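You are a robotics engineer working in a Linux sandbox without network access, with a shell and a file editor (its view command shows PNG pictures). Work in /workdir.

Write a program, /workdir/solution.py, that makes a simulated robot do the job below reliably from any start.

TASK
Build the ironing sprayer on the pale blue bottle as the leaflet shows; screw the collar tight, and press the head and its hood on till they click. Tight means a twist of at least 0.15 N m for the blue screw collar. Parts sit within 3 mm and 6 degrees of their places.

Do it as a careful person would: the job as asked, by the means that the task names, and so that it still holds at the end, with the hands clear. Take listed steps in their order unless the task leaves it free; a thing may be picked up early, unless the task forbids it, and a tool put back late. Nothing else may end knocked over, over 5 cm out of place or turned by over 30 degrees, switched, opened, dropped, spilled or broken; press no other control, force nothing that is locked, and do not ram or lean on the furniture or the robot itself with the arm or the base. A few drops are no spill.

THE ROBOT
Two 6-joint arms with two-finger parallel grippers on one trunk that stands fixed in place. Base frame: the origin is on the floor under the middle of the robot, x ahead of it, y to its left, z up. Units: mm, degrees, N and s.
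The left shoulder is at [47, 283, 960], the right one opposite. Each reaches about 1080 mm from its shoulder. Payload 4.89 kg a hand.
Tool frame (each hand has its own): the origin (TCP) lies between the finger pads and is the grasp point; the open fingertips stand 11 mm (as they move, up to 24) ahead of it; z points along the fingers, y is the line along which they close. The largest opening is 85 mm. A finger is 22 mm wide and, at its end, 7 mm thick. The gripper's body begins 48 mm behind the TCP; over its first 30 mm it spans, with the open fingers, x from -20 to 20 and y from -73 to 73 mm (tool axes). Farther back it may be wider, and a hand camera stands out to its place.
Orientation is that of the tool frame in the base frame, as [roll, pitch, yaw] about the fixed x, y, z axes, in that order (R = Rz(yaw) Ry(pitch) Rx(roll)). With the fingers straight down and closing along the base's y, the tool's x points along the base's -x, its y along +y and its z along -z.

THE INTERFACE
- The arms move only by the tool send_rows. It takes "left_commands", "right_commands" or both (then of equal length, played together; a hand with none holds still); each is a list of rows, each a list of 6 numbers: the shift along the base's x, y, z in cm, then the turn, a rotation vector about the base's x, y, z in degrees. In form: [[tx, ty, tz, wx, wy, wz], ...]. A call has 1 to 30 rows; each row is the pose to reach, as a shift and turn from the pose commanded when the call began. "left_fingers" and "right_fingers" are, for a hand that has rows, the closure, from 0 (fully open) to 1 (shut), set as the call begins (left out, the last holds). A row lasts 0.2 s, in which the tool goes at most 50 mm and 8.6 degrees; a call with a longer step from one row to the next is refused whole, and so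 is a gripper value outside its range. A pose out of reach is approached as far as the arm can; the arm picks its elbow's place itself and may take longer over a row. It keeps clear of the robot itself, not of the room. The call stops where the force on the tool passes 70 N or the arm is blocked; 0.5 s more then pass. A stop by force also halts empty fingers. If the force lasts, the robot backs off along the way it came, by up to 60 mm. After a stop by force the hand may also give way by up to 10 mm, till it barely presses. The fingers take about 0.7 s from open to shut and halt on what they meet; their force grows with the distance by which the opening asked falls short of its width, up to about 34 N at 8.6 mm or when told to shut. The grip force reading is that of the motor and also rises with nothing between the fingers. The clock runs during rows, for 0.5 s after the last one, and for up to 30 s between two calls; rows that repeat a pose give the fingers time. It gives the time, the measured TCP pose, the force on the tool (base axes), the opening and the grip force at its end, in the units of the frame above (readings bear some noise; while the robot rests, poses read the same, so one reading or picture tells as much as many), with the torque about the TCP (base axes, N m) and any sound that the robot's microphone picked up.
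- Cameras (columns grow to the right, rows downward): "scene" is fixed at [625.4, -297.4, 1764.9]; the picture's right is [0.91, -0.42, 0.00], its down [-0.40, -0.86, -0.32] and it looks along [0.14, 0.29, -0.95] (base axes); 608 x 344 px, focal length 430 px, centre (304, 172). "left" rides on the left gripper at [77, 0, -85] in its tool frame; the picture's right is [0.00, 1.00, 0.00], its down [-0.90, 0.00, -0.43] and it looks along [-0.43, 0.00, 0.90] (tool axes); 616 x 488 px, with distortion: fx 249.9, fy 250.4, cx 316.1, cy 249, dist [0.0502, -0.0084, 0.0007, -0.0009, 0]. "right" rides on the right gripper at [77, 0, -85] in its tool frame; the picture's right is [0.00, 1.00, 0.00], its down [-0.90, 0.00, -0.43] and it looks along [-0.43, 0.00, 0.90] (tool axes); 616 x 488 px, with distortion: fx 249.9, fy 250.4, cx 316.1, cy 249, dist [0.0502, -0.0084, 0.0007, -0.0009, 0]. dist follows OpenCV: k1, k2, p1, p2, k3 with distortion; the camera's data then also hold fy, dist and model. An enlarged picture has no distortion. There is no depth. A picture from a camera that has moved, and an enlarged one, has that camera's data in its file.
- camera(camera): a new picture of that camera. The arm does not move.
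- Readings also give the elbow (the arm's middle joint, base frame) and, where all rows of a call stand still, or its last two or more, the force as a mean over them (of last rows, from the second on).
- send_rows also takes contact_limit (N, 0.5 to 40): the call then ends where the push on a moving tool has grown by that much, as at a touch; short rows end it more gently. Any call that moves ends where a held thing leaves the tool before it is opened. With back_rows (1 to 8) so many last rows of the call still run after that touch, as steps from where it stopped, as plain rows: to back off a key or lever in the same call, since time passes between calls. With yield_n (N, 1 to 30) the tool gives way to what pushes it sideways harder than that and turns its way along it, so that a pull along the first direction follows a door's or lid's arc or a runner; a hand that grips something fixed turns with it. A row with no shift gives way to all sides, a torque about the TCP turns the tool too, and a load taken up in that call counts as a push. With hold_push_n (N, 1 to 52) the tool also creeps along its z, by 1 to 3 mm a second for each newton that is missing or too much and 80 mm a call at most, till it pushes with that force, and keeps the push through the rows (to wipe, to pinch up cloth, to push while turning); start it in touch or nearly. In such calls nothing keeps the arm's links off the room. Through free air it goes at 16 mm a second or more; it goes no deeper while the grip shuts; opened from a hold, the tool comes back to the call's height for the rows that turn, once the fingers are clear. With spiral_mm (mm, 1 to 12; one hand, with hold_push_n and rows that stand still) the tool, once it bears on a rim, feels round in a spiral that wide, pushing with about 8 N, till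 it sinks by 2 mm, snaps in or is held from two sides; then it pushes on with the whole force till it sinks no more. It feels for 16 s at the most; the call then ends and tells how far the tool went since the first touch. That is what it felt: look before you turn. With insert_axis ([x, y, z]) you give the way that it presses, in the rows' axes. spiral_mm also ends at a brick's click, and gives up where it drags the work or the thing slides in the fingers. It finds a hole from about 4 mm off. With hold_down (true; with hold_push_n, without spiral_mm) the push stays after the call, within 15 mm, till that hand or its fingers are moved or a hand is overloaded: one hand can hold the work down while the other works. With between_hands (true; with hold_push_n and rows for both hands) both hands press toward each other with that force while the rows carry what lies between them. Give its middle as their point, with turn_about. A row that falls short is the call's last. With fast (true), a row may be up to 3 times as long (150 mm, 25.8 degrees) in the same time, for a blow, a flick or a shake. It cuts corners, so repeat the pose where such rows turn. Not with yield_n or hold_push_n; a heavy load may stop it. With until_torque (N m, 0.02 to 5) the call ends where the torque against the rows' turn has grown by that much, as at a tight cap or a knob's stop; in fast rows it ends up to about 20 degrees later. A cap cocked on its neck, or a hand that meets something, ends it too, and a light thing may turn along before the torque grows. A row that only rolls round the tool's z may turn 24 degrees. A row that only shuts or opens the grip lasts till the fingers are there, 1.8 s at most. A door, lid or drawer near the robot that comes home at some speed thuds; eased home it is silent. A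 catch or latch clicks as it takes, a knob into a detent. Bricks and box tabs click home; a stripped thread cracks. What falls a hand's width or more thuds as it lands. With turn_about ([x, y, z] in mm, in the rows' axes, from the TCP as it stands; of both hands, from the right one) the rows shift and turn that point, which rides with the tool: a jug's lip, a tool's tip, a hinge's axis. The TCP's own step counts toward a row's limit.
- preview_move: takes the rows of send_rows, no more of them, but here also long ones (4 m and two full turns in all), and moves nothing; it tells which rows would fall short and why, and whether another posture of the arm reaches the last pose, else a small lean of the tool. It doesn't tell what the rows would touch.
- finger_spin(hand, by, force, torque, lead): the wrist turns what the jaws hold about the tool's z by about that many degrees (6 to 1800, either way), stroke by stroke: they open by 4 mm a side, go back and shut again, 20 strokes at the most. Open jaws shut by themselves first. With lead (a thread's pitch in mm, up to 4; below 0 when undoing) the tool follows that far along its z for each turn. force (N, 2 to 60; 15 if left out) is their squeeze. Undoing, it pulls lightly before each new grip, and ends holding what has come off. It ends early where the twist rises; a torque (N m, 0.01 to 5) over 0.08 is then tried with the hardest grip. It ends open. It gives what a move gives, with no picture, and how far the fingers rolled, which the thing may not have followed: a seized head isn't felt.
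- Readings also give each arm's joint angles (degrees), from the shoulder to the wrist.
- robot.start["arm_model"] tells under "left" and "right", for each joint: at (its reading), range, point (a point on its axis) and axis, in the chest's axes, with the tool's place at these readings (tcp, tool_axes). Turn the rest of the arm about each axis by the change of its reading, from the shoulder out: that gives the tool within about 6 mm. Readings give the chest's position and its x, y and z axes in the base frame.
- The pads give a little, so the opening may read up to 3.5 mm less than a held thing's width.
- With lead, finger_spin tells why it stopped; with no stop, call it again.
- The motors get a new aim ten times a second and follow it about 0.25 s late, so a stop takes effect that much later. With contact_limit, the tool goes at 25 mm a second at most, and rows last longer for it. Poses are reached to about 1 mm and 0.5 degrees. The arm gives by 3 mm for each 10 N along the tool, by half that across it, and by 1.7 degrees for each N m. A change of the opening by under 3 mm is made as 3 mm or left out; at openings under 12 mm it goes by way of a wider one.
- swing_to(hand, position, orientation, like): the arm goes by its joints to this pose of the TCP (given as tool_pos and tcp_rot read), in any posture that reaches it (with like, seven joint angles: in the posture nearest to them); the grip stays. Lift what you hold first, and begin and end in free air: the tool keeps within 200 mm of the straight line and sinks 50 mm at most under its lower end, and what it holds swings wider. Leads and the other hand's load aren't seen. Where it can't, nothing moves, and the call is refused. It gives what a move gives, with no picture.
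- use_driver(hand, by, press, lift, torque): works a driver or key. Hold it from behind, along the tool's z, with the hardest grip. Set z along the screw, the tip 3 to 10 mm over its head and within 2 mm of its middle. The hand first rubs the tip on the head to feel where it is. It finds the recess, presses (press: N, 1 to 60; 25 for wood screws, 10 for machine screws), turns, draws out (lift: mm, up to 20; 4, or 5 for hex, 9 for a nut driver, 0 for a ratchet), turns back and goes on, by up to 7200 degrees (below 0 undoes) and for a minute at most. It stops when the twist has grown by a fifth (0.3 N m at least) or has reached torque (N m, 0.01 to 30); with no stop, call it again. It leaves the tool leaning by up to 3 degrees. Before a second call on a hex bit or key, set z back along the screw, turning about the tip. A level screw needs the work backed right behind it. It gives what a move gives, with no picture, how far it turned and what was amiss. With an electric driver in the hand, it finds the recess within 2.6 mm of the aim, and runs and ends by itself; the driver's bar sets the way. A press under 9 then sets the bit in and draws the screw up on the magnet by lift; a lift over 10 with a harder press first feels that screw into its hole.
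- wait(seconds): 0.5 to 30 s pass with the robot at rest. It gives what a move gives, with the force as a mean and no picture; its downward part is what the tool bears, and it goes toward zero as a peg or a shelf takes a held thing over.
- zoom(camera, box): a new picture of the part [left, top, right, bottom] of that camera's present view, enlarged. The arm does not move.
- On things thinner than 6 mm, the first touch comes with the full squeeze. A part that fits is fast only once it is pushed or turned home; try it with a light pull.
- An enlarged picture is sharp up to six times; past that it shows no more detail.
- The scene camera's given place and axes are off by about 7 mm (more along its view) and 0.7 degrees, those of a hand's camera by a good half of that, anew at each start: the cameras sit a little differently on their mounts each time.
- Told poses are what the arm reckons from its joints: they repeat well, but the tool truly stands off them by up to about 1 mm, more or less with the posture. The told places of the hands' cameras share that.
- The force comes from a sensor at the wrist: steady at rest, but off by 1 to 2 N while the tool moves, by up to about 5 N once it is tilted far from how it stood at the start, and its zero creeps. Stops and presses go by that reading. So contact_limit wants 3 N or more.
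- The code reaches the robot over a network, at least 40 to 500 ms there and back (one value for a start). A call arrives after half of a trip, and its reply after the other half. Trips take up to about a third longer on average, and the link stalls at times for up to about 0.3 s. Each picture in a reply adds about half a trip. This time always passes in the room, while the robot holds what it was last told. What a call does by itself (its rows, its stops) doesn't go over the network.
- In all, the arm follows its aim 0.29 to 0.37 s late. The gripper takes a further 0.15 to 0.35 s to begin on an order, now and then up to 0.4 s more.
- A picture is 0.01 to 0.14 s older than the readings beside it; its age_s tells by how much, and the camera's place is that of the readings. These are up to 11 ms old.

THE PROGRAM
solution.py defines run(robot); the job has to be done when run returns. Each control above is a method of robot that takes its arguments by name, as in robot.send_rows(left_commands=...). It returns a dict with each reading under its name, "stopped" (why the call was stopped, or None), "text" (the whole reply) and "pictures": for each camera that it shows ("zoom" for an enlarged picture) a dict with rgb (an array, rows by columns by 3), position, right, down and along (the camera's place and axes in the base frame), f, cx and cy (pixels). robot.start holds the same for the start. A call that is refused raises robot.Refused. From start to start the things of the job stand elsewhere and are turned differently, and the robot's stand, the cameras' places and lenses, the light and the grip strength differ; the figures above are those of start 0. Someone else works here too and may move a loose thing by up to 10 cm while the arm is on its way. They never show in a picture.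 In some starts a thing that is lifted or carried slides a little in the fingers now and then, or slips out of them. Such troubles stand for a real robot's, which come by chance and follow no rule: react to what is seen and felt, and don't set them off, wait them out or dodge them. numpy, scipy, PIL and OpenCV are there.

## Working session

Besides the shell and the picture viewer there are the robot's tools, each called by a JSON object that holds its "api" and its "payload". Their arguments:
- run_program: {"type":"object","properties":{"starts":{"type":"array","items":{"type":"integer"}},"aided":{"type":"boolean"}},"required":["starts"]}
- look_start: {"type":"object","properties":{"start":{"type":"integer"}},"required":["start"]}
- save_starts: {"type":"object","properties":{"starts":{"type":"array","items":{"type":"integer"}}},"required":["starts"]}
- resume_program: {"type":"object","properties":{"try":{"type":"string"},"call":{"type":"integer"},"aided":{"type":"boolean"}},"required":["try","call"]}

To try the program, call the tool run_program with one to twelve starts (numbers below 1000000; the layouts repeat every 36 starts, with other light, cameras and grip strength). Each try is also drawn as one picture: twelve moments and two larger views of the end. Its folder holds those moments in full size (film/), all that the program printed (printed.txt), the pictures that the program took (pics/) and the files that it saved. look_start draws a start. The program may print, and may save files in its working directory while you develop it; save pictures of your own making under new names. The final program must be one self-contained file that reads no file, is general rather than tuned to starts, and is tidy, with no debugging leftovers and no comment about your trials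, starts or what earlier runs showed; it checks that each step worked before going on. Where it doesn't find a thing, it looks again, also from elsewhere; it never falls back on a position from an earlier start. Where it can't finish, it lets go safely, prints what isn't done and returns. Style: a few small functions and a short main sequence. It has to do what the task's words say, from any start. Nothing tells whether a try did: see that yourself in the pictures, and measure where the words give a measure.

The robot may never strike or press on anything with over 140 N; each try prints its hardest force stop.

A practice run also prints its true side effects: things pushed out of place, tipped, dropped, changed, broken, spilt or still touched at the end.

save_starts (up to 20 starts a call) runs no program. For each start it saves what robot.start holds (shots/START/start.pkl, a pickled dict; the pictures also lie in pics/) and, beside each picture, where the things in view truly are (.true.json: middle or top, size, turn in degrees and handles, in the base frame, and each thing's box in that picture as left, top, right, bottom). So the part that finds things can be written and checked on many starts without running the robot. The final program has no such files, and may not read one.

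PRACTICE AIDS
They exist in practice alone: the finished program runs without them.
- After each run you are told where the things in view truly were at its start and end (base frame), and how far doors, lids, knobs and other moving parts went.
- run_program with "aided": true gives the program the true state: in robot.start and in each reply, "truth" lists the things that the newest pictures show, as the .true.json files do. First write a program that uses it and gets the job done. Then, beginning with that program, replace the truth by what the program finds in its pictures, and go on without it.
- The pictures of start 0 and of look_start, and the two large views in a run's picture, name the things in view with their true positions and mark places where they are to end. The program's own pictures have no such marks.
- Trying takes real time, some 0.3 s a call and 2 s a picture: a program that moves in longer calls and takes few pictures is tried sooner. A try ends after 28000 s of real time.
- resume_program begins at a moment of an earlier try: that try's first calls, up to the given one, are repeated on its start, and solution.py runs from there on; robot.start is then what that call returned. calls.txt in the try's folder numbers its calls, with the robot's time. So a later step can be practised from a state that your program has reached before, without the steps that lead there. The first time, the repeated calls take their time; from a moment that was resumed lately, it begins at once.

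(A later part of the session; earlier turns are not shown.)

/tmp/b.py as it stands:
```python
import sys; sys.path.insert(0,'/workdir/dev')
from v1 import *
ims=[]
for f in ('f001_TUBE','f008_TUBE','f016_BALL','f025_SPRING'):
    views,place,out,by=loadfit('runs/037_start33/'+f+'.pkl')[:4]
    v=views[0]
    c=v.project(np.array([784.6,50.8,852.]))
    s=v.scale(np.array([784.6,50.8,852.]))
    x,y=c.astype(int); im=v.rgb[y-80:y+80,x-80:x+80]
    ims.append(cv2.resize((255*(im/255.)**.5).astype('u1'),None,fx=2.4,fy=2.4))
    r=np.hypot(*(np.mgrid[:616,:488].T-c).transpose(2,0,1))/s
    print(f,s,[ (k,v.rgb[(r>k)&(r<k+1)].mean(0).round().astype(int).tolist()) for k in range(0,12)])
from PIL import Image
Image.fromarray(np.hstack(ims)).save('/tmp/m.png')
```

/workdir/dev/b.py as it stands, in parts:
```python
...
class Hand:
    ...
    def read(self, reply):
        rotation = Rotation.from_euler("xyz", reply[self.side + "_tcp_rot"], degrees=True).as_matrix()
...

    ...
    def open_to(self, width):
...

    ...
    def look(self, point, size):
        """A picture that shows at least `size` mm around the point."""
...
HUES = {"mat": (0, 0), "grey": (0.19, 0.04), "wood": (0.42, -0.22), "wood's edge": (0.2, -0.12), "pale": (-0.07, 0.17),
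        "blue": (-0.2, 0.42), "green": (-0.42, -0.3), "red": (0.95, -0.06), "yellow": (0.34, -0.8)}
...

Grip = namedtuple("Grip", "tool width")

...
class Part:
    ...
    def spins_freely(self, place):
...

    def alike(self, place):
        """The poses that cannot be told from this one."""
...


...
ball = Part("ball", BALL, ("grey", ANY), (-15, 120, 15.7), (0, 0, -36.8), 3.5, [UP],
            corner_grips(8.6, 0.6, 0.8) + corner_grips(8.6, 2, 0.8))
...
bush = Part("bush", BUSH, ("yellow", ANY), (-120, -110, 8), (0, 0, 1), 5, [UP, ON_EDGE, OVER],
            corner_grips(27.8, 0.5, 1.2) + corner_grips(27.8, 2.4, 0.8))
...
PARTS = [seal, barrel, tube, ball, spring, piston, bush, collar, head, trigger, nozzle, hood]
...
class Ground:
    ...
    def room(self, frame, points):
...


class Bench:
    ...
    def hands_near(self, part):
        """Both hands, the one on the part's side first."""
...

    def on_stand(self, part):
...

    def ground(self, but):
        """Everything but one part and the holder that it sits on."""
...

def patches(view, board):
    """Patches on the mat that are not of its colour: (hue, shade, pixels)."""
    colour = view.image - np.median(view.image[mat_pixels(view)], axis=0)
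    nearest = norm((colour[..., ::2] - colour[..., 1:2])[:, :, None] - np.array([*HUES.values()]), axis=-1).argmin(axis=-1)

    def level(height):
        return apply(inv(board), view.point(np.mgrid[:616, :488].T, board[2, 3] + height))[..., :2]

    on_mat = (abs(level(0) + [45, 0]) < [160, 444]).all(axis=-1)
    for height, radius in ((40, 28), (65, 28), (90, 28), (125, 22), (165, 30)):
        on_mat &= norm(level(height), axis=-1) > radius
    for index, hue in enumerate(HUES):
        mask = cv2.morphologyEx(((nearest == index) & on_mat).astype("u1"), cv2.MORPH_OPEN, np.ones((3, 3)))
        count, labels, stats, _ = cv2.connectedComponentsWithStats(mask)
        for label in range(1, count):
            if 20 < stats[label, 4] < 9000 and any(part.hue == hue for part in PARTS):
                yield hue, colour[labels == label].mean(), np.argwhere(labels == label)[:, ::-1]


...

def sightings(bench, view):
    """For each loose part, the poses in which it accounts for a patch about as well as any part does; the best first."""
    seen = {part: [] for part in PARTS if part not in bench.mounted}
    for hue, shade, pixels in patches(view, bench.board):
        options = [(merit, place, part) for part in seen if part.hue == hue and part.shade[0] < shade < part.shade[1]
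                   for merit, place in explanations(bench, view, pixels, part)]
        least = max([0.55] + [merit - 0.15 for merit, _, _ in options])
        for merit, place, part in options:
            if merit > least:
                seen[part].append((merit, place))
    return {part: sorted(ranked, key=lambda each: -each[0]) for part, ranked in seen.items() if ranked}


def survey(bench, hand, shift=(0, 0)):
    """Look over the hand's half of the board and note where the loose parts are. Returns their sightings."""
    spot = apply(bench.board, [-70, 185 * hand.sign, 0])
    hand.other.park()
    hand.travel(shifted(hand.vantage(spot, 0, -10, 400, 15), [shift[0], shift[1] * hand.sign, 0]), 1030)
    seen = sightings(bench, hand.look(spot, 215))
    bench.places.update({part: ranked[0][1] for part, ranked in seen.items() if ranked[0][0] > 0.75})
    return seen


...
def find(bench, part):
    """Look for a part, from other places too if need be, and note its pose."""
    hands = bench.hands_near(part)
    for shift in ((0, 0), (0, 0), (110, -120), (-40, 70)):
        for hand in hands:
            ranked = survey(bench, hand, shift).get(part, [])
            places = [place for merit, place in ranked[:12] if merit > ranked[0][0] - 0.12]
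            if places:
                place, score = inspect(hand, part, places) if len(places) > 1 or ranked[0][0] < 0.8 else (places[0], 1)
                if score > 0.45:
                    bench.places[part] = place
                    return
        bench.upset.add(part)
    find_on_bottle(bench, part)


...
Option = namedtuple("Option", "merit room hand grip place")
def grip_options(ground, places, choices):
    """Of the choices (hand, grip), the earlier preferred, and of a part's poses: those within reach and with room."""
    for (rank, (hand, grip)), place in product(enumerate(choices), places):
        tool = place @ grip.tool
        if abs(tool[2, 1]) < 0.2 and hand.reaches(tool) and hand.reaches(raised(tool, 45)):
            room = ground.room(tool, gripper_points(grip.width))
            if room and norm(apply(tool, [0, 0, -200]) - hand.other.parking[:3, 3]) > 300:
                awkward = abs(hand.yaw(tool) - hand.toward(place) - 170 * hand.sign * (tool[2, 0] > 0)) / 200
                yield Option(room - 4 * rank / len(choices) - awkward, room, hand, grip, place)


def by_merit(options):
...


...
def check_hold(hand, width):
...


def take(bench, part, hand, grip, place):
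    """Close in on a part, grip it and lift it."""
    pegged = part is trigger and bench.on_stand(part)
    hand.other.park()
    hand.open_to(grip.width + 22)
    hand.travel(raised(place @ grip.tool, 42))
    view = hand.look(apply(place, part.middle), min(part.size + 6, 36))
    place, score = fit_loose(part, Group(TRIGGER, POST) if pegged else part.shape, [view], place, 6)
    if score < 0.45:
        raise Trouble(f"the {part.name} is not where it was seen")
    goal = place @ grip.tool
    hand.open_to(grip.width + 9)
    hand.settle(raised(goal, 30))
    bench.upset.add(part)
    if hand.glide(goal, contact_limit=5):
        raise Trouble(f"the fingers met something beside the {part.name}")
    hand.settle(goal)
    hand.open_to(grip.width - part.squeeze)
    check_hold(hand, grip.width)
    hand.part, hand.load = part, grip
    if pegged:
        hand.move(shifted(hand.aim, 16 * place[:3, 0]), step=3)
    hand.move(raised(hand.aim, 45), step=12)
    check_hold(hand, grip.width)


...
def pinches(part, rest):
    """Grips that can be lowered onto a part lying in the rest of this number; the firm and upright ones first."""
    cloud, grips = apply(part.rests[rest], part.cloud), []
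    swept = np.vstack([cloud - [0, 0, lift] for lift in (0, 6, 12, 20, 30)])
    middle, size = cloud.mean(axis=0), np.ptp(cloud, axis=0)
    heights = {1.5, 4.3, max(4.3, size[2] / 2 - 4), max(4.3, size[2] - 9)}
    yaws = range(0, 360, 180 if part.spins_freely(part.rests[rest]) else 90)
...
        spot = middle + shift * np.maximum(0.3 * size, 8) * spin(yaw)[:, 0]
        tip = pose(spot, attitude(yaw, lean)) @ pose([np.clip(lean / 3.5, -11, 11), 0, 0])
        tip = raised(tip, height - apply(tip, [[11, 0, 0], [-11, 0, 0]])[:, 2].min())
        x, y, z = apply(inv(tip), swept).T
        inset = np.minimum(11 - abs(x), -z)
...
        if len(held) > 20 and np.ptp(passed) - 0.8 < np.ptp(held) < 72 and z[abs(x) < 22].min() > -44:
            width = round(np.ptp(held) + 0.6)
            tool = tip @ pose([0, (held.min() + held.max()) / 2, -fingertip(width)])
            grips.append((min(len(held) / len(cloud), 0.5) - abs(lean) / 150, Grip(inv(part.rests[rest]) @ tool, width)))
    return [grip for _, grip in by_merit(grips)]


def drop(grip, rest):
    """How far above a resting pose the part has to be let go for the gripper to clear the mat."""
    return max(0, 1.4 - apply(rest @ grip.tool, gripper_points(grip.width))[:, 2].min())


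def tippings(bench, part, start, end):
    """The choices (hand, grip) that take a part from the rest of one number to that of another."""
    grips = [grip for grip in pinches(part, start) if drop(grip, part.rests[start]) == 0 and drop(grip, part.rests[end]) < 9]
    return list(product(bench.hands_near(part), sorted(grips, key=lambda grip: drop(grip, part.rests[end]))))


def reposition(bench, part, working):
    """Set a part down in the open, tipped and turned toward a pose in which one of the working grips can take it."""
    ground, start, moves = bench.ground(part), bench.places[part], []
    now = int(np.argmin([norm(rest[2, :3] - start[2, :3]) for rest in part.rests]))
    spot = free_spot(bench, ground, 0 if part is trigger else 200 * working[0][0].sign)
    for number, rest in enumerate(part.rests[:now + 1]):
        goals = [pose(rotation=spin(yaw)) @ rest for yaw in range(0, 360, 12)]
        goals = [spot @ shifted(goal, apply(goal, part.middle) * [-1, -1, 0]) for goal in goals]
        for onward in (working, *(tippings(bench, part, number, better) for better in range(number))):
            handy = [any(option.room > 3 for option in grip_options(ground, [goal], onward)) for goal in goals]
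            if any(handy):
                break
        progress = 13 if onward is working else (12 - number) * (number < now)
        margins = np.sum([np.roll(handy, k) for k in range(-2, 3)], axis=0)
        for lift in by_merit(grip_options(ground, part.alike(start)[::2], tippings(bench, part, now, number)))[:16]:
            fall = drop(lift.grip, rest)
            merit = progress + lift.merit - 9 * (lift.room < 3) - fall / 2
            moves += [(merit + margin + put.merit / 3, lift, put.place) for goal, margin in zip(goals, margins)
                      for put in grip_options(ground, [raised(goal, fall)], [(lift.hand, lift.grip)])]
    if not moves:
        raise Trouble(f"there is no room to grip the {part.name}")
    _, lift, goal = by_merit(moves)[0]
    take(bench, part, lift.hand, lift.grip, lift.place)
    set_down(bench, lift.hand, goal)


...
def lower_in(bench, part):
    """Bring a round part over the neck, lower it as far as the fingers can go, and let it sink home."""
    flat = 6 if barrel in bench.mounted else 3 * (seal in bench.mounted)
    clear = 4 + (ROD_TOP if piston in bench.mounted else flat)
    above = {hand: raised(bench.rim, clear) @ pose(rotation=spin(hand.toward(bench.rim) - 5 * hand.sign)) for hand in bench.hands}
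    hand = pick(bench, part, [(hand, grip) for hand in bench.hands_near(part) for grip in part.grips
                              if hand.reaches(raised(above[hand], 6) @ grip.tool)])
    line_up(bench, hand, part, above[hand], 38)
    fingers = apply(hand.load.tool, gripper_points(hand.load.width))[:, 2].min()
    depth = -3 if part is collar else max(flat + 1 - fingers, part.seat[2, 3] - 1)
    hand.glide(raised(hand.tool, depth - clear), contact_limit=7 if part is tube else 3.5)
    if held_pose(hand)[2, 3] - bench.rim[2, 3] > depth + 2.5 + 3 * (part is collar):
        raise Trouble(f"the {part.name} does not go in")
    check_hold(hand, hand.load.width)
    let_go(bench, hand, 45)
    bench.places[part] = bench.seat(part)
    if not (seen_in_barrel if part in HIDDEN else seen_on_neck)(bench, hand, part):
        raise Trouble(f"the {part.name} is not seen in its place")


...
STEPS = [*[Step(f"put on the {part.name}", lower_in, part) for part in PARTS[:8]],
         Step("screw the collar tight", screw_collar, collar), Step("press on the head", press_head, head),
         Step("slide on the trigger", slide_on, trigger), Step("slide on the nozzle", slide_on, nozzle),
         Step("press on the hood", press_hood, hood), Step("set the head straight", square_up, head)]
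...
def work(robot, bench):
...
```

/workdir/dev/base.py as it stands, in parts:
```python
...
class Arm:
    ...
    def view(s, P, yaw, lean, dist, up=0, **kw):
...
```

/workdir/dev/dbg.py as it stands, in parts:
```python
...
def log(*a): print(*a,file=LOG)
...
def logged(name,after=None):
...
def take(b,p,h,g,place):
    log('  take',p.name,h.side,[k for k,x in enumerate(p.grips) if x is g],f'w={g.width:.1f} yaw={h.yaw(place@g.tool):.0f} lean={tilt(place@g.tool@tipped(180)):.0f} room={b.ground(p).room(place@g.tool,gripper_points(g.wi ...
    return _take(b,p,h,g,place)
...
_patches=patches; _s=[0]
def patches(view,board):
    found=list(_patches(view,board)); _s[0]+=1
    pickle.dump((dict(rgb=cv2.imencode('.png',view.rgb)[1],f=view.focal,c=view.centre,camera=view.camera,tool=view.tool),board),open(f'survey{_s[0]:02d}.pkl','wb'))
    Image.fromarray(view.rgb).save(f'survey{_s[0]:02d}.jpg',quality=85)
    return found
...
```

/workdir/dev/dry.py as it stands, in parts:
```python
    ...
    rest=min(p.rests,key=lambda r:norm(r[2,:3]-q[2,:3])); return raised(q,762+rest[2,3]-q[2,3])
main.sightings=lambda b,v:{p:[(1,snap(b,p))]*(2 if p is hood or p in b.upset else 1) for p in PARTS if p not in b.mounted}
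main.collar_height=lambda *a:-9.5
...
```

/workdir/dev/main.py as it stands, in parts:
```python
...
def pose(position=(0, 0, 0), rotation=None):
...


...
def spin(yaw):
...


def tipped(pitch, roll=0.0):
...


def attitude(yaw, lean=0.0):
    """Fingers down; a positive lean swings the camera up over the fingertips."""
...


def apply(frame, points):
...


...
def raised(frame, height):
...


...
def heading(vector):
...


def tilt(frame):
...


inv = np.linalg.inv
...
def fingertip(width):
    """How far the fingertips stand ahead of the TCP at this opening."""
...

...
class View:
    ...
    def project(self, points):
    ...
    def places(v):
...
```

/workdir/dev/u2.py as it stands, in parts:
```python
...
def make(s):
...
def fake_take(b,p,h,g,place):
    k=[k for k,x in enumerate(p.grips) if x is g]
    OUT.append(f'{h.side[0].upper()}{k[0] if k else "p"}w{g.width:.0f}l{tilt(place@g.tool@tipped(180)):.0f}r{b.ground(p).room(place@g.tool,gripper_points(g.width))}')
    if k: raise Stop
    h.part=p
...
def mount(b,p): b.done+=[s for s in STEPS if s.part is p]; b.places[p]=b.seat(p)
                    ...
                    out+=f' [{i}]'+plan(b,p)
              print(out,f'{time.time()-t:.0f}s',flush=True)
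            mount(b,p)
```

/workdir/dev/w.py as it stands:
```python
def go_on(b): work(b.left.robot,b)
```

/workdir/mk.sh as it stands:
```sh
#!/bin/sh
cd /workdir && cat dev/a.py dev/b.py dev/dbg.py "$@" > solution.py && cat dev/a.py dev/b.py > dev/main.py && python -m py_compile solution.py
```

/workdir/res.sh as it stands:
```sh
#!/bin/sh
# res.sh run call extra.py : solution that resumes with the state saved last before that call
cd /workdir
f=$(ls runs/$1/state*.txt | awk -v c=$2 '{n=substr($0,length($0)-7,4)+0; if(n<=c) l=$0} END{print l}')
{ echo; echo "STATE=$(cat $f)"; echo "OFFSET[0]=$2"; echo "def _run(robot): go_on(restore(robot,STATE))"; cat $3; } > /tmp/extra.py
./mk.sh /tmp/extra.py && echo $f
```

```bash
cd /workdir && python - <<'E'
b=open('dev/b.py').read()
def rep(old,new,n=1):
    global b
    assert b.count(old)==n,(b.count(old),old)
    b=b.replace(old,new)
def between(a,c): return b[b.index(a):b.index(c)]
rep('Grip = namedtuple("Grip", "tool width")','Grip = namedtuple("Grip", "tool width askew", defaults=[False])')
rep(between("    yaws = range(0, 360, 180 if part.spins_freely(part.rests[rest])","def drop("),'''    yaws = np.arange(0, 360, 180 if part.spins_freely(part.rests[rest]) else 22.5)
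    for yaw, lean, shift, height in product(yaws, (0, 8, -8, 20, -20, 35, -35, 46, -46, 56), (0, 1, -1), heights):
        spot, askew = middle + shift * np.maximum(0.3 * size, 8) * spin(yaw)[:, 0], yaw % 90 > 0
        tip = pose(spot, attitude(yaw, lean)) @ pose([np.clip(lean / 3.5, -11, 11), 0, 0])
        tip = raised(tip, height - apply(tip, [[11, 0, 0], [-11, 0, 0]])[:, 2].min())
        x, y, z = apply(inv(tip), swept).T
        inset = np.minimum(11 - abs(x), -z)
        held, passed = y[:len(cloud)][inset[:len(cloud)] > 1.5], y[inset > -0.7]
        if len(held) > 20 + 400 * askew and np.ptp(passed) < min(np.ptp(held) + 0.8 + 4 * askew, 72) and z[abs(x) < 22].min() > -44:
            width = round(np.ptp(passed) + 0.3)
            tool = inv(part.rests[rest]) @ tip @ pose([0, (passed.min() + passed.max()) / 2, -fingertip(width)])
            grips.append((min(len(held) / len(cloud), 0.5) - abs(lean) / 150, Grip(tool, width, askew)))
    return [grip for _, grip in by_merit(grips)]


''')
rep(between("    grips = [grip for grip in pinches(part, start) if drop","def reposition("),'''    grips = [grip for grip in pinches(part, start) if start == end or not grip.askew and drop(grip, part.rests[end]) < 9]
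    return list(product(bench.hands_near(part), sorted(grips, key=lambda grip: drop(grip, part.rests[end]))))


''')
rep("""        for lift in by_merit(grip_options(ground, part.alike(start)[::2], tippings(bench, part, now, number)))[:16]:
            fall = drop(lift.grip, rest)
            merit = progress + lift.merit - 9 * (lift.room < 3) - fall / 2
            moves += [(merit + margin""","""        for lift in by_merit(grip_options(ground, part.alike(start)[::2], tippings(bench, part, now, number)))[:16]:
            fall = drop(lift.grip, rest)
            moves += [(progress + lift.merit - fall / 2 + margin""")
rep("""                yield Option(room - 4 * rank / len(choices) - awkward, room, hand, grip, place)""",
"""                yield Option(room - 6 * (room < 3) - 6 * grip.askew - 4 * rank / len(choices) - awkward, room, hand, grip, place)""")
rep("""    hand.open_to(grip.width - part.squeeze)
    check_hold(hand, grip.width)
    hand.part, hand.load = part, grip
""","""    hand.open_to(grip.width / 5 if grip.askew else grip.width - part.squeeze)
    grip = grip._replace(width=hand.width) if grip.askew else grip
    check_hold(hand, grip.width)
    hand.part, hand.load = part, grip
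""")
open('dev/b.py','w').write(b)
u=open('dev/u2.py').read()
u=u.replace('''{k[0] if k else "p"}''','''{k[0] if k else "s" if g.askew else "p"}''')
open('dev/u2.py','w').write(u)
E
./mk.sh; cat > /tmp/t.py <<'E'
import sys; sys.path.insert(0,'dev'); sys.path.insert(0,'.')
from u1 import *
for g in pinches(bush,2):
    t=bush.rests[2]@g.tool; print(g.width,round(tilt(t@tipped(180))*np.sign(t[2,0])),round(heading(t[:3,1])-90),[round(drop(g,r),1) for r in bush.rests])
E
python /tmp/t.py | head -60
```

```text
13 0 0 [np.float64(312.4), np.float64(115.4), 0]
13 0 -180 [np.float64(312.4), np.float64(102.8), 0]
13 0 0 [np.float64(312.4), np.float64(107.5), 0]
13 0 -180 [np.float64(312.4), np.float64(94.8), 0]
13 0 0 [np.float64(312.4), np.float64(123.3), 0]
13 0 -180 [np.float64(312.4), np.float64(110.7), 0]
13 8 0 [np.float64(317.8), np.float64(99.2), 0]
13 -8 -180 [np.float64(317.8), np.float64(62.8), 0]
13 -8 0 [np.float64(317.8), np.float64(141.1), 0]
13 8 -180 [np.float64(317.8), np.float64(141.1), 0]
13 8 0 [np.float64(317.8), np.float64(107.1), 0]
13 -8 -180 [np.float64(317.8), np.float64(70.7), 0]
13 -8 0 [np.float64(317.8), np.float64(133.2), 0]
13 8 -180 [np.float64(317.8), np.float64(133.2), 0]
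13 -20 0 [np.float64(314.3), np.float64(193.1), 0]
13 20 -180 [np.float64(314.3), np.float64(193.1), 0]
13 20 0 [np.float64(314.3), np.float64(76.9), 0]
13 -20 -180 [np.float64(314.3), np.float64(39.7), 0]
13 -35 0 [np.float64(290.5), np.float64(245.9), 0]
13 35 -180 [np.float64(290.5), np.float64(245.9), 0]
```

```bash
cd /workdir && sed -i 's/len(held) > 20 + 400 \* askew/len(held) > (400 if askew else 5)/' dev/b.py && ./mk.sh && python /tmp/t.py | sed 's/np.float64//g' | awk '$2>=35||$2<=-35'
```

```text
13 -35 0 [(290.5), (245.9), 0]
13 35 -180 [(290.5), (245.9), 0]
13 35 0 [(290.5), (46.8), 0]
13 -35 -180 [(290.5), (13.0), 0]
13 46 0 [(260.2), (19.8), 0]
13 -46 -180 [(260.2), (6.7), 0]
13 -46 0 [(260.2), (275.8), 0]
13 46 -180 [(260.2), (275.8), 0]
13 56 0 [(224.3), (4.3), 0]
13 56 -180 [(224.3), (294.7), 0]
```

```bash
cd /workdir && cat > dev/u3.py <<'E'
from u2 import *
rng=np.random.default_rng(2)
for s in map(int,sys.argv[1:]):
    b=make(s)
    for p in PARTS:
        home=b.places[p]; out=[]; n=0; sk=0; tight=0; t=time.time()
        for rep in range(24):
            i=rng.integers(len(p.rests)); rest=p.rests[i]
            if p in(seal,bush) and 70<tilt(rest)<85: i=0; rest=p.rests[0]
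            for _ in range(100):
                c=home[:2,3]+rng.choice([0,rng.uniform(),.8,1])*(b.board-home)[:2,3]+rng.normal(0,40,2)
                q=pose([*c,762],spin(rng.uniform(0,360)))@rest; b.places[p]=q
                if b.ground(p).room(raised(q,3),p.cloud)>=1 and not b.on_stand(p) and (c-b.board[:2,3])[0]<115: break
            g=b.ground(p); best=None
            for o in grip_options(g,p.alike(q)[::4],tippings(b,p,i,i)):
                if best is None or o.merit>best.merit: best=o
                if o.room>2 and not o.grip.askew: break
            if best is None: out.append(f'{i}'+str((inv(b.board)@q@pose(p.middle))[:2,3].round().astype(int).tolist()).replace(' ',''))
            else: sk+=best.grip.askew; tight+=best.room<2
        print(s,p.name,f'skew {sk} tight {tight} fail {len(out)}',*out,f'{time.time()-t:.0f}s',flush=True); mount(b,p)
E
(python dev/u3.py 0 8 > /tmp/u0.txt 2>&1 &  timeout 560 python dev/u3.py 12 24 > /tmp/u12.txt 2>&1; wait) ; cat /tmp/u0.txt /tmp/u12.txt
```

```text
0 seal skew 1 tight 0 fail 0 8s
0 barrel skew 1 tight 0 fail 0 6s
0 dip tube skew 3 tight 0 fail 0 4s
0 ball skew 0 tight 1 fail 4 0[47,1] 0[24,55] 0[54,43] 0[-8,-50] 4s
0 spring skew 1 tight 0 fail 0 5s
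0 piston skew 3 tight 0 fail 1 1[68,-19] 6s
0 bush skew 0 tight 0 fail 1 0[-104,-131] 4s
0 collar skew 0 tight 0 fail 0 5s
0 head skew 1 tight 0 fail 0 9s
0 trigger skew 2 tight 0 fail 0 8s
0 nozzle skew 3 tight 0 fail 2 1[79,-14] 0[56,-15] 14s
0 hood skew 0 tight 0 fail 3 4[63,-12] 2[63,27] 5[68,5] 14s
8 seal skew 2 tight 0 fail 2 3[69,41] 0[81,40] 11s
8 barrel skew 0 tight 0 fail 0 8s
8 dip tube skew 0 tight 0 fail 3 0[17,-99] 0[102,-1] 0[78,-32] 7s
8 ball skew 0 tight 0 fail 9 0[61,17] 0[-55,10] 0[44,-65] 0[73,-46] 0[88,-15] 0[-49,-8] 0[-25,49] 0[20,52] 0[52,29] 8s
8 spring skew 2 tight 0 fail 4 1[61,-31] 1[1,-63] 1[-21,-92] 1[41,-63] 16s
8 piston skew 2 tight 1 fail 3 0[65,10] 1[77,26] 1[-24,-66] 8s
8 bush skew 0 tight 0 fail 3 0[68,30] 2[6,-86] 2[65,-47] 6s
8 collar skew 0 tight 0 fail 0 8s
8 head skew 1 tight 0 fail 1 1[13,-90] 12s
8 trigger skew 6 tight 1 fail 6 3[26,-116] 1[57,34] 4[-3,-110] 4[28,-71] 2[86,-6] 1[55,-4] 12s
8 nozzle skew 7 tight 1 fail 5 2[74,-59] 0[42,-62] 1[85,-78] 1[80,-65] 1[0,-55] 21s
8 hood skew 2 tight 0 fail 2 2[33,-73] 4[65,2] 16s
12 seal skew 1 tight 0 fail 1 3[55,-52] 7s
12 barrel skew 1 tight 0 fail 0 7s
12 dip tube skew 2 tight 0 fail 0 4s
12 ball skew 0 tight 1 fail 4 0[47,1] 0[24,55] 0[54,43] 0[-8,-50] 4s
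12 spring skew 3 tight 0 fail 0 8s
12 piston skew 0 tight 0 fail 1 1[50,-92] 5s
12 bush skew 0 tight 0 fail 0 3s
12 collar skew 0 tight 0 fail 1 1[28,-63] 6s
12 head skew 1 tight 0 fail 2 1[33,-90] 4[60,-10] 10s
12 trigger skew 5 tight 0 fail 7 4[16,-56] 0[45,-116] 0[63,-74] 2[2,-56] 3[67,-21] 3[45,-67] 3[86,-22] 11s
12 nozzle skew 4 tight 0 fail 2 1[-6,-56] 1[79,-14] 14s
12 hood skew 5 tight 0 fail 2 5[108,-32] 4[63,-12] 24s
24 seal skew 0 tight 0 fail 0 9s
24 barrel skew 0 tight 0 fail 0 7s
24 dip tube skew 1 tight 0 fail 0 8s
24 ball skew 0 tight 0 fail 7 0[-9,-51] 0[49,25] 0[-24,172] 0[2,49] 0[-52,-25] 0[-7,148] 0[-6,153] 12s
24 spring skew 1 tight 1 fail 0 15s
24 piston skew 0 tight 0 fail 0 14s
24 bush skew 0 tight 0 fail 0 7s
24 collar skew 1 tight 0 fail 0 10s
24 head skew 3 tight 0 fail 0 19s
24 trigger skew 4 tight 0 fail 0 13s
24 nozzle skew 2 tight 0 fail 2 0[58,-15] 1[58,1] 23s
24 hood skew 1 tight 0 fail 0 10s
```

```bash
cd /workdir && cat > /tmp/t.py <<'E'
import sys; sys.path.insert(0,'dev'); sys.path.insert(0,'.')
from u2 import *
print(len(ball.cloud))
for g in pinches(ball,0):
    t=ball.rests[0]@g.tool; print(g.width,round(tilt(t@tipped(180))*np.sign(t[2,0])),round(heading(t[:3,1])-90),apply(t,[0,0,fingertip(g.width)]),round(drop(g,ball.rests[0]),1))
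E
python /tmp/t.py | head -60
```

```text
876
8 0 0 [ 0.  -0.   1.5] 0
8 0 0 [ 8.  -0.   1.5] 0
8 0 0 [-8.  -0.   1.5] 0
8 0 -180 [ 0.  -0.   1.5] 0
8 0 -180 [-8.  -0.   1.5] 0
8 0 -180 [ 8.  -0.   1.5] 0
8 8 0 [-2.2 -0.   3. ] 0
8 -8 0 [ 2.3 -0.   3. ] 0
8 8 -180 [ 2.3 -0.   3. ] 0
8 -8 -180 [-2.2 -0.   3. ] 0
8 -20 0 [ 5.4 -0.   5.3] 0
8 20 -180 [ 5.4 -0.   5.3] 0
8 8 0 [-10.2  -0.    3. ] 0
8 -8 -180 [-10.2  -0.    3. ] 0
8 20 0 [-5.3 -0.   5.3] 0
8 -20 -180 [-5.3 -0.   5.3] 0
8 -8 0 [10.3 -0.   3. ] 0
8 8 -180 [10.3 -0.   3. ] 0
8 -35 0 [ 8.2 -0.   7.8] 0
8 35 -180 [ 8.2 -0.   7.8] 0
8 35 0 [-8.2 -0.   7.8] 0
8 -35 -180 [-8.2 -0.   7.8] 0
8 46 0 [-7.6 -0.   9.4] 0
8 -46 -180 [-7.6 -0.   9.4] 0
8 -46 0 [ 7.7 -0.   9.4] 0
8 46 -180 [ 7.7 -0.   9.4] 0
8 56 -180 [ 6.2 -0.  10.6] 0
8 56 0 [-6.1 -0.  10.6] 0
```

```bash
cd /workdir && python - <<'E'
b=open('dev/b.py').read()
def rep(old,new,n=1):
    global b
    assert b.count(old)==n,(b.count(old),old)
    b=b.replace(old,new)
rep('''def patches(view, board):
    """Patches on the mat that are not of its colour: (hue, shade, pixels)."""''','''def patches(view, board, blanks):
    """Patches on the mat that are not of its colour: (hue, shade, pixels). The points in blanks are left out."""''')
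rep("""    for index, hue in enumerate(HUES):
""","""    for point in blanks:
        cv2.circle(on_mat.view("u1"), view.project(point).astype(int).tolist(), 2, 0, -1)
    for index, hue in enumerate(HUES):
""")
rep("def sightings(bench, view):","def sightings(bench, view, blanks):")
rep("in patches(view, bench.board):","in patches(view, bench.board, blanks):")
rep("def survey(bench, hand, shift=(0, 0)):","def survey(bench, hand, shift=(0, 0), blanks=()):")
rep("sightings(bench, hand.look(spot, 215))","sightings(bench, hand.look(spot, 215), blanks)")
rep('''    """Look for a part, from other places too if need be, and note its pose."""
    hands = bench.hands_near(part)
    for shift in ((0, 0), (0, 0), (110, -120), (-40, 70)):
        for hand in hands:
            ranked = survey(bench, hand, shift).get(part, [])''','''    """Look for a part and note its pose. If need be, look from other places too, and at last without the other parts,
    as it may lie against one of its own colour."""
    hands = bench.hands_near(part)
    others = [point for other, place in bench.places.items() if other is not part for point in apply(place, other.cloud)]
    for shift, blanks in (((0, 0), []), ((0, 0), []), ((110, -120), []), ((-40, 70), []), ((0, 0), others)):
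        for hand in hands:
            ranked = survey(bench, hand, shift, blanks).get(part, [])''')
open('dev/b.py','w').write(b)
d=open('dev/dbg.py').read()
d=d.replace("def patches(view,board):\n    found=list(_patches(view,board))","def patches(view,board,blanks):\n    found=list(_patches(view,board,blanks))")
d=d.replace("""f'w={g.width:.1f} yaw""","""f'w={g.width:.1f}{"s"*g.askew} yaw""")
d+='''
def _sd(r,b,h,place): log(f'  set down {(inv(b.board)@place)[:3,3]} up={place[2,:3]}')
logged('set_down',_sd)
'''
open('dev/dbg.py','w').write(d)
d=open('dev/dry.py').read()
d=d.replace("main.sightings=lambda b,v:","main.sightings=lambda b,v,bl:")
open('dev/dry.py','w').write(d)
E
./mk.sh; (python dev/dry.py $(seq 0 2 35) > /tmp/d0.txt 2>&1 & python dev/dry.py $(seq 1 2 35) > /tmp/d1.txt 2>&1; wait); cat /tmp/d0.txt /tmp/d1.txt | grep -v 'bottle [1689]\|built\|reach [45]' | cut -c1-150
```

```text
0 [835.   0.] calls 324 6s
2 [885.  50.] tri:R1r8 calls 336 6s
4 [885. 100.] tri:R2r8 hoo:Rpr8 calls 351 8s
6 [885.  50.] tri:R1r8 hoo:Rpr8 calls 352 8s
8 [935.  50.] tri:R2r8 hoo:Rpr8 calls 357 7s
     reach 3 carry_to<line_up<lower_in<spring
10 [835.   0.] calls 323 6s
12 [885. 150.] tri:R2r8 noz:R1r8 calls 337 6s
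14 [885.   0.] tri:R1r8 hoo:Rpr8 calls 337 7s
16 [885.   0.] tri:R1r8 calls 322 6s
18 [885. 100.] tri:R2r8 hoo:Rpr8 calls 350 8s
20 [835. 150.] tri:R1r8 calls 335 6s
22 [785. 150.] hoo:Rpr8 calls 339 8s
24 [785.   0.] bal:L2r3 hoo:Rpr8 calls 337 9s
26 [785. 150.] calls 322 6s
28 [835. 100.] tri:R1r8 calls 323 7s
30 [835. 150.] tri:R1r8 hoo:Rpr8 calls 352 9s
32 [835. 100.] tri:R1r8 calls 324 7s
34 [835. 100.] tri:R1r8 calls 323 6s
1 [785. 100.] calls 321 6s
3 [885. 100.] tri:R2r8 hoo:Rpr8 calls 353 8s
5 [785.   0.] hoo:Rpr8 calls 337 8s
7 [885.  50.] tri:R1r8 hoo:Rpr8 calls 353 7s
9 [835. 150.] tri:R1r8 calls 336 6s
11 [835.   0.] hoo:Rpr8 calls 337 8s
13 [835. 150.] tri:R1r8 hoo:Rpr8 calls 350 8s
15 [885.   0.] tri:R1r8 hoo:Rpr8 calls 336 8s
17 [935.  50.] tri:R2r8 hoo:Rpr8 calls 353 7s
19 [785. 100.] hoo:Rpr8 calls 336 9s
21 [835.   0.] calls 319 6s
23 [835. 100.] tri:R1r8 calls 323 6s
25 [835.  50.] calls 322 6s
27 [785.   0.] calls 322 7s
29 [935.   0.] spr:R8r3 tri:R1r8 hoo:Rpr8 calls 352 8s
31 [835.   0.] hoo:Rpr8 calls 338 9s
33 [785.  50.] calls 321 6s
35 [835. 100.] tri:R1r8 calls 323 7s
```

```bash
cd /workdir && grep LAND runs/038_start27/log.txt; tail -2 runs/038_start27/calls.txt | cut -c1-150; ./res.sh 038_start27 324 dev/w.py
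```

```text
LAND seal [-73.86  27.21   3.4 ] 0
LAND barrel [-119.86  -70.79   10.4 ] 84
LAND dip tube [-21.86  88.21   4.4 ] 87
LAND ball [-31.86  22.21  31.4 ] 22
LAND piston [-132.86  -49.79    4.4 ] 95
LAND collar [-94.86 -58.79  10.4 ] 180
LAND head [ -55.86 -124.79    8.4 ] 90
LAND trigger [  4.14 -85.79   4.4 ] 99
LAND nozzle [-65.86 -53.79   7.4 ] 90
LAND hood [-17.86 -55.79  18.4 ] 90
323 682.8 s send_rows
324 682.9 s camera
runs/038_start27/state0038.txt
```

{"api": "resume_program", "payload": {"try": "038_start27", "call": 324, "aided": true}}

```text
start 27: the program ran to its end; ended at 901 s after 106 calls; force stops 0; side effects: none; picture: runs/041_start27/film.png
truly, at the start (base frame, mm): black neck seal middle [665.0, 110.0, 774.0], turned -90.0 degrees; white pump barrel middle [612.0, -86.0, 788.0], turned -168.0 degrees; long dip tube middle [665.0, 240.0, 802.0], turned -90.0 degrees; steel return spring middle [726.0, 63.0, 774.0], turned -43.0 degrees; green pump piston middle [713.0, 152.0, 785.0], turned -81.0 degrees; yellow guide bush middle [665.0, -110.0, 774.0], turned -90.0 degrees; blue trigger middle [775.0, -119.0, 806.0], turned -90.0 degrees; red spray nozzle middle [775.0, -205.0, 784.0], turned -90.0 degrees; blue screw collar middle [711.0, -262.0, 773.0], turned 1.0 degrees; white spray head middle [665.0, -259.0, 789.0], turned -90.0 degrees; blue head hood middle [732.0, -380.0, 773.0], turned 119.0 degrees
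truly, at the end (base frame, mm): black neck seal middle [785.0, 0.0, 885.0], turned -1.0 degrees; white pump barrel middle [785.0, 1.0, 867.0], turned -2.0 degrees; long dip tube middle [762.0, 89.0, 767.0], turned -49.0 degrees; steel return spring middle [726.0, 64.0, 774.0], turned -42.0 degrees; green pump piston middle [652.0, -50.0, 767.0], turned -26.0 degrees; yellow guide bush middle [665.0, -111.0, 774.0], turned -88.0 degrees; blue trigger middle [785.0, -90.0, 767.0], turned 121.0 degrees; red spray nozzle middle [719.0, -54.0, 770.0], turned -166.0 degrees; blue screw collar middle [690.0, -59.0, 773.0], turned 3.0 degrees; white spray head middle [729.0, -125.0, 771.0], turned 55.0 degrees; blue head hood middle [767.0, -56.0, 781.0], turned 104.0 degrees; pale blue sprayer bottle middle [785.0, 0.0, 824.0], turned -90.0 degrees; sprayer work board middle [740.0, 0.0, 794.0], turned -90.0 degrees; sprayer leaflet middle [1110.0, 0.0, 883.0], turned -90.0 degrees; top left built-in cupboard drawer middle [759.0, 313.0, 556.0], slid to 0.0 (shut 0.0, open 353.0)
truly, parts that move: top left built-in cupboard drawer slides from 0 (shut) to 353 (open) mm: 0 at the start, 0 to 0 on the way, 0 at the end; left built-in cupboard door turns from 0 (shut) to 108 (open) degrees: 0 at the start, 0 to 0 on the way, 0 at the end; right built-in cupboard door turns from 0 (shut) to 108 (open) degrees: 0 at the start, 0 to 0 on the way, 0 at the end
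on.py", line 1030, in reposition
    take(bench, part, lift.hand, lift.grip, lift.place)
    ~~~~^^^^^^^^^^^^^^^^^^^^^^^^^^^^^^^^^^^^^^^^^^^^^^^
  File "solution.py", line 1508, in take
    log('  take',p.name,h.side,[k for k,x in enumerate(p.grips) if x is g],f'w={g.width:.1f}{"s"*g.askew} yaw={h.yaw(place@g.tool):.0f} lean={tilt(place@g.tool@tipped(180)):.0f} room={b.ground(p).room(place@g.tool,gripper_points(g.width))}')
                                                                                             ~~~^~~~~~~~
TypeError: can't multiply sequence by non-int of type 'numpy.bool'
```

```bash
cd /workdir && sed -i 's/{"s"\*g.askew}/{"s"*bool(g.askew)}/' dev/dbg.py && sed -i 's/line_up(bench, hand, part, above\[hand\], 38)/line_up(bench, hand, part, above[hand], 75 if part is ball else 38)/' dev/b.py && cat > dev/w2.py <<'E'
def go_on(b):
    STEPS[:]=[s for s in STEPS if s.part is not ball]; b.places.pop(ball,None)
    work(b.left.robot,b)
E
cut -c1-220 runs/041_start27/log.txt | head -50; ./res.sh 038_start27 324 dev/w2.py
```

```text
== lower_in seal c0 614s
  survey 1 left c2 seal:0.82x1[-74, 27] collar:0.69x1[-5, -77] nozzle:0.90x4[-75, -58] hood:0.74x4[-5, -77]
  take seal left [1] w=27.8 yaw=-144 lean=45 room=5
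  f001_SEAL take c6: [711.32  26.91 762.6 ] d=[0.53 0.04 0.  ] up=[0. 0.] yaw=36.0 s=0.99
  f002_grp find_axis c20: [784.67   0.07 887.6 ] d=[-0.18  0.29  0.  ] up=[0. 0.] yaw=-0.0 s=0.94
  f003_grp measure_held c22: d=[0.16 0.2  0.58] r=[-0.2   0.67 -0.13] s=0.69
  f004_grp measure_held c22: d=[0.33 0.2  0.69] r=[-0.13  3.3  -0.07] s=0.68
  f005_grp measure_held c22: d=[0.02 0.2  0.47] r=[-0.2  -2.25 -0.11] s=0.70
  f006_grp measure_held c22: d=[1.28 0.18 0.23] r=[-0.12  2.69 -0.06] s=0.69
  f007_grp measure_held c22: d=[-0.09  0.16  0.41] r=[-0.19 -5.71 -0.22] s=0.69
  f008_grp measure_held c22: d=[1.13 0.22 1.13] r=[-0.02  3.92  0.05] s=0.55
  f009_grp measure_held c22: d=[-1.61  0.35  0.96] r=[ 0.15 -2.16  0.1 ] s=0.52
  f010_SEAL seen_on_neck c31: [784.97  -0.1  881.57] d=[ 0.11  0.11 -0.03] up=[-0.18  0.08] yaw=-0.0 s=0.93
== lower_in barrel c31 671s
  survey 2 right c35 bush:1.33x1 collar:0.83x1[-95, -58] head:0.71x3[-174, -104] nozzle:0.78x5[-65, -62] hood:0.71x4[-95, -59]
  survey 3 left c38 collar:0.69x1[-5, -77] nozzle:0.89x4[-75, -58] hood:0.75x4[-5, -77]
  survey 4 right c41 barrel:0.85x4[-143, -96] bush:1.34x1 collar:0.83x1[-95, -58] head:0.71x2[-174, -104] nozzle:0.78x4[-73, -56] hood:0.72x4[-95, -59]
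  inspect barrel n=2 [642.62 -95.05 771.28] up=[-0.99 -0.    0.11] yaw=-168 s=0.82
   T white pump barrel [618.0, -100.0, 773.0] 112.0 84 [752.0, 795.0]
  take barrel right [1] w=27.8 yaw=12 lean=39 room=8
  f012_BARREL take c48: [643.02 -95.17 770.95] d=[ 0.39 -0.13 -0.33] up=[-55.68 -12.17] yaw=-167.7 s=0.85
  f013_BARREL take c48: [643.02 -93.79 770.86] d=[ 0.83 -0.49 -0.42] up=[-55.34 -13.65] yaw=-166.0 s=0.69
  f014_BARREL take c48: [643.34 -97.51 771.33] d=[ 0.4  -0.7   0.05] up=[-56.22  -9.57] yaw=-170.5 s=0.67
  f015_BARREL take c48: [642.16 -89.41 771.15] d=[ 0.54  2.18 -0.13] up=[-53.9  -18.76] yaw=-160.7 s=0.52
  f016_BARREL take c48: [ 643.27 -101.55  771.4 ] d=[ 0.13 -2.94  0.12] up=[-56.76  -5.13] yaw=-174.9 s=0.45
  f017_grp find_axis c63: [785.27   0.16 887.6 ] d=[0.42 0.37 0.  ] up=[0. 0.] yaw=-0.0 s=0.84
  f018_grp measure_held c65: d=[-1.15 -0.09  0.33] r=[-0.2   0.29 -0.2 ] s=0.90
  f019_BARREL seen_on_neck c74: [785.12   0.38 841.12] d=[ 0.26  0.59 -0.48] up=[0.23 0.15] yaw=-0.0 s=0.84
== lower_in dip tube c74 743s
  survey 5 left c78 collar:0.70x1[-5, -77] nozzle:0.89x4[-75, -58] hood:0.75x3[-5, -77]
  survey 6 right c81 bush:1.33x1 collar:0.82x1[-95, -58] head:0.69x1[-53, -120] nozzle:0.80x5[-66, -44] hood:0.72x4[-95, -59]
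  survey 7 left c84 collar:0.69x1[-5, -78] nozzle:0.90x4[-75, -58] hood:0.74x4[-5, -77]
  survey 8 right c87 bush:1.35x1 collar:0.82x1[-95, -58] head:0.69x1[-53, -120] nozzle:0.80x6[-66, -44] hood:0.72x4[-95, -59]
  survey 9 left c90 collar:0.67x1[-95, -63] nozzle:0.79x4[-57, -53] hood:0.62x5[-8, -76]
  survey 10 right c93 bush:1.41x1 collar:0.82x1[-95, -59] head:0.66x1[-51, -117] nozzle:0.87x4[-76, -55]
  survey 11 left c96 ball:0.76x1[-118, 172] collar:0.69x1[-3, -80] nozzle:0.88x4[-67, -46] hood:0.77x2[-3, -80]
  survey 12 right c99 piston:0.67x1[-141, -62] bush:1.36x1 collar:0.88x1[-95, -59] head:0.70x1[-54, -122] nozzle:0.73x5[-72, -56] hood:0.77x4[-96, -59]
  survey 13 left c102 dip tube:0.71x2[-54, 62] collar:0.69x1[-5, -77] hood:0.75x2[-5, -77]
  inspect dip tube n=1 [731.92  60.83 765.53] up=[-1.    0.    0.05] yaw=43 s=0.84
   T long dip tube [762.0, 89.0, 767.0] -49.0 87 [756.0, 777.0]
== reposition dip tube c106 804s
Traceback (most recent call last):
  File "solution.py", line 1539, in run
    try: _run(Spy(robot))
         ~~~~^^^^^^^^^^^^
  File "solution.py", line 1572, in _run
    def _run(robot): go_on(restore(robot,STATE))
                     ~~~~~^^^^^^^^^^^^^^^^^^^^^^
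  File "solution.py", line 1573, in go_on
    def go_on(b): work(b.left.robot,b)
runs/038_start27/state0038.txt
```

{"api": "resume_program", "payload": {"try": "038_start27", "call": 324, "aided": true}}

```text
start 27: the program ran to its end; ended at 1787 s after 517 calls; force stops 0; side effects: none; picture: runs/042_start27/film.png
truly, at the start (base frame, mm): black neck seal middle [665.0, 110.0, 774.0], turned -90.0 degrees; white pump barrel middle [612.0, -86.0, 788.0], turned -168.0 degrees; long dip tube middle [665.0, 240.0, 802.0], turned -90.0 degrees; steel return spring middle [726.0, 63.0, 774.0], turned -43.0 degrees; green pump piston middle [713.0, 152.0, 785.0], turned -81.0 degrees; yellow guide bush middle [665.0, -110.0, 774.0], turned -90.0 degrees; blue trigger middle [775.0, -119.0, 806.0], turned -90.0 degrees; red spray nozzle middle [775.0, -205.0, 784.0], turned -90.0 degrees; blue screw collar middle [711.0, -262.0, 773.0], turned 1.0 degrees; white spray head middle [665.0, -259.0, 789.0], turned -90.0 degrees; blue head hood middle [732.0, -380.0, 773.0], turned 119.0 degrees
truly, at the end (base frame, mm): white pump barrel middle [786.0, 0.0, 867.0], turned -11.0 degrees; long dip tube middle [785.0, 0.0, 813.0], turned -178.0 degrees; steel return spring middle [785.0, -1.0, 865.0], turned -26.0 degrees; green pump piston middle [786.0, 0.0, 900.0], turned 175.0 degrees; yellow guide bush middle [786.0, 0.0, 892.0], turned -87.0 degrees; blue trigger middle [785.0, -90.0, 767.0], turned 121.0 degrees; red spray nozzle middle [719.0, -54.0, 770.0], turned -166.0 degrees; blue screw collar middle [619.0, -181.0, 773.0], turned 140.0 degrees; white spray head middle [729.0, -125.0, 771.0], turned 55.0 degrees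; blue head hood middle [767.0, -56.0, 781.0], turned 104.0 degrees
truly, parts that move: top left built-in cupboard drawer slides from 0 (shut) to 353 (open) mm: 0 at the start, 0 to 0 on the way, 0 at the end; left built-in cupboard door turns from 0 (shut) to 108 (open) degrees: 0 at the start, 0 to 0 on the way, 0 at the end
Trouble: the collar does not go in
Trouble: the collar does not go in
Trouble: the collar does not go in
Trouble: the collar does not go in
Trouble: the collar does not go in
Trouble: the collar does not go in
Trouble: the collar does not go in
Trouble: the collar does not go in
Trouble: the collar does not go in
Not done: put on the collar; screw the collar tight; press on the head; slide on the trigger; slide on the nozzle; press on the hood; set the head straight
```

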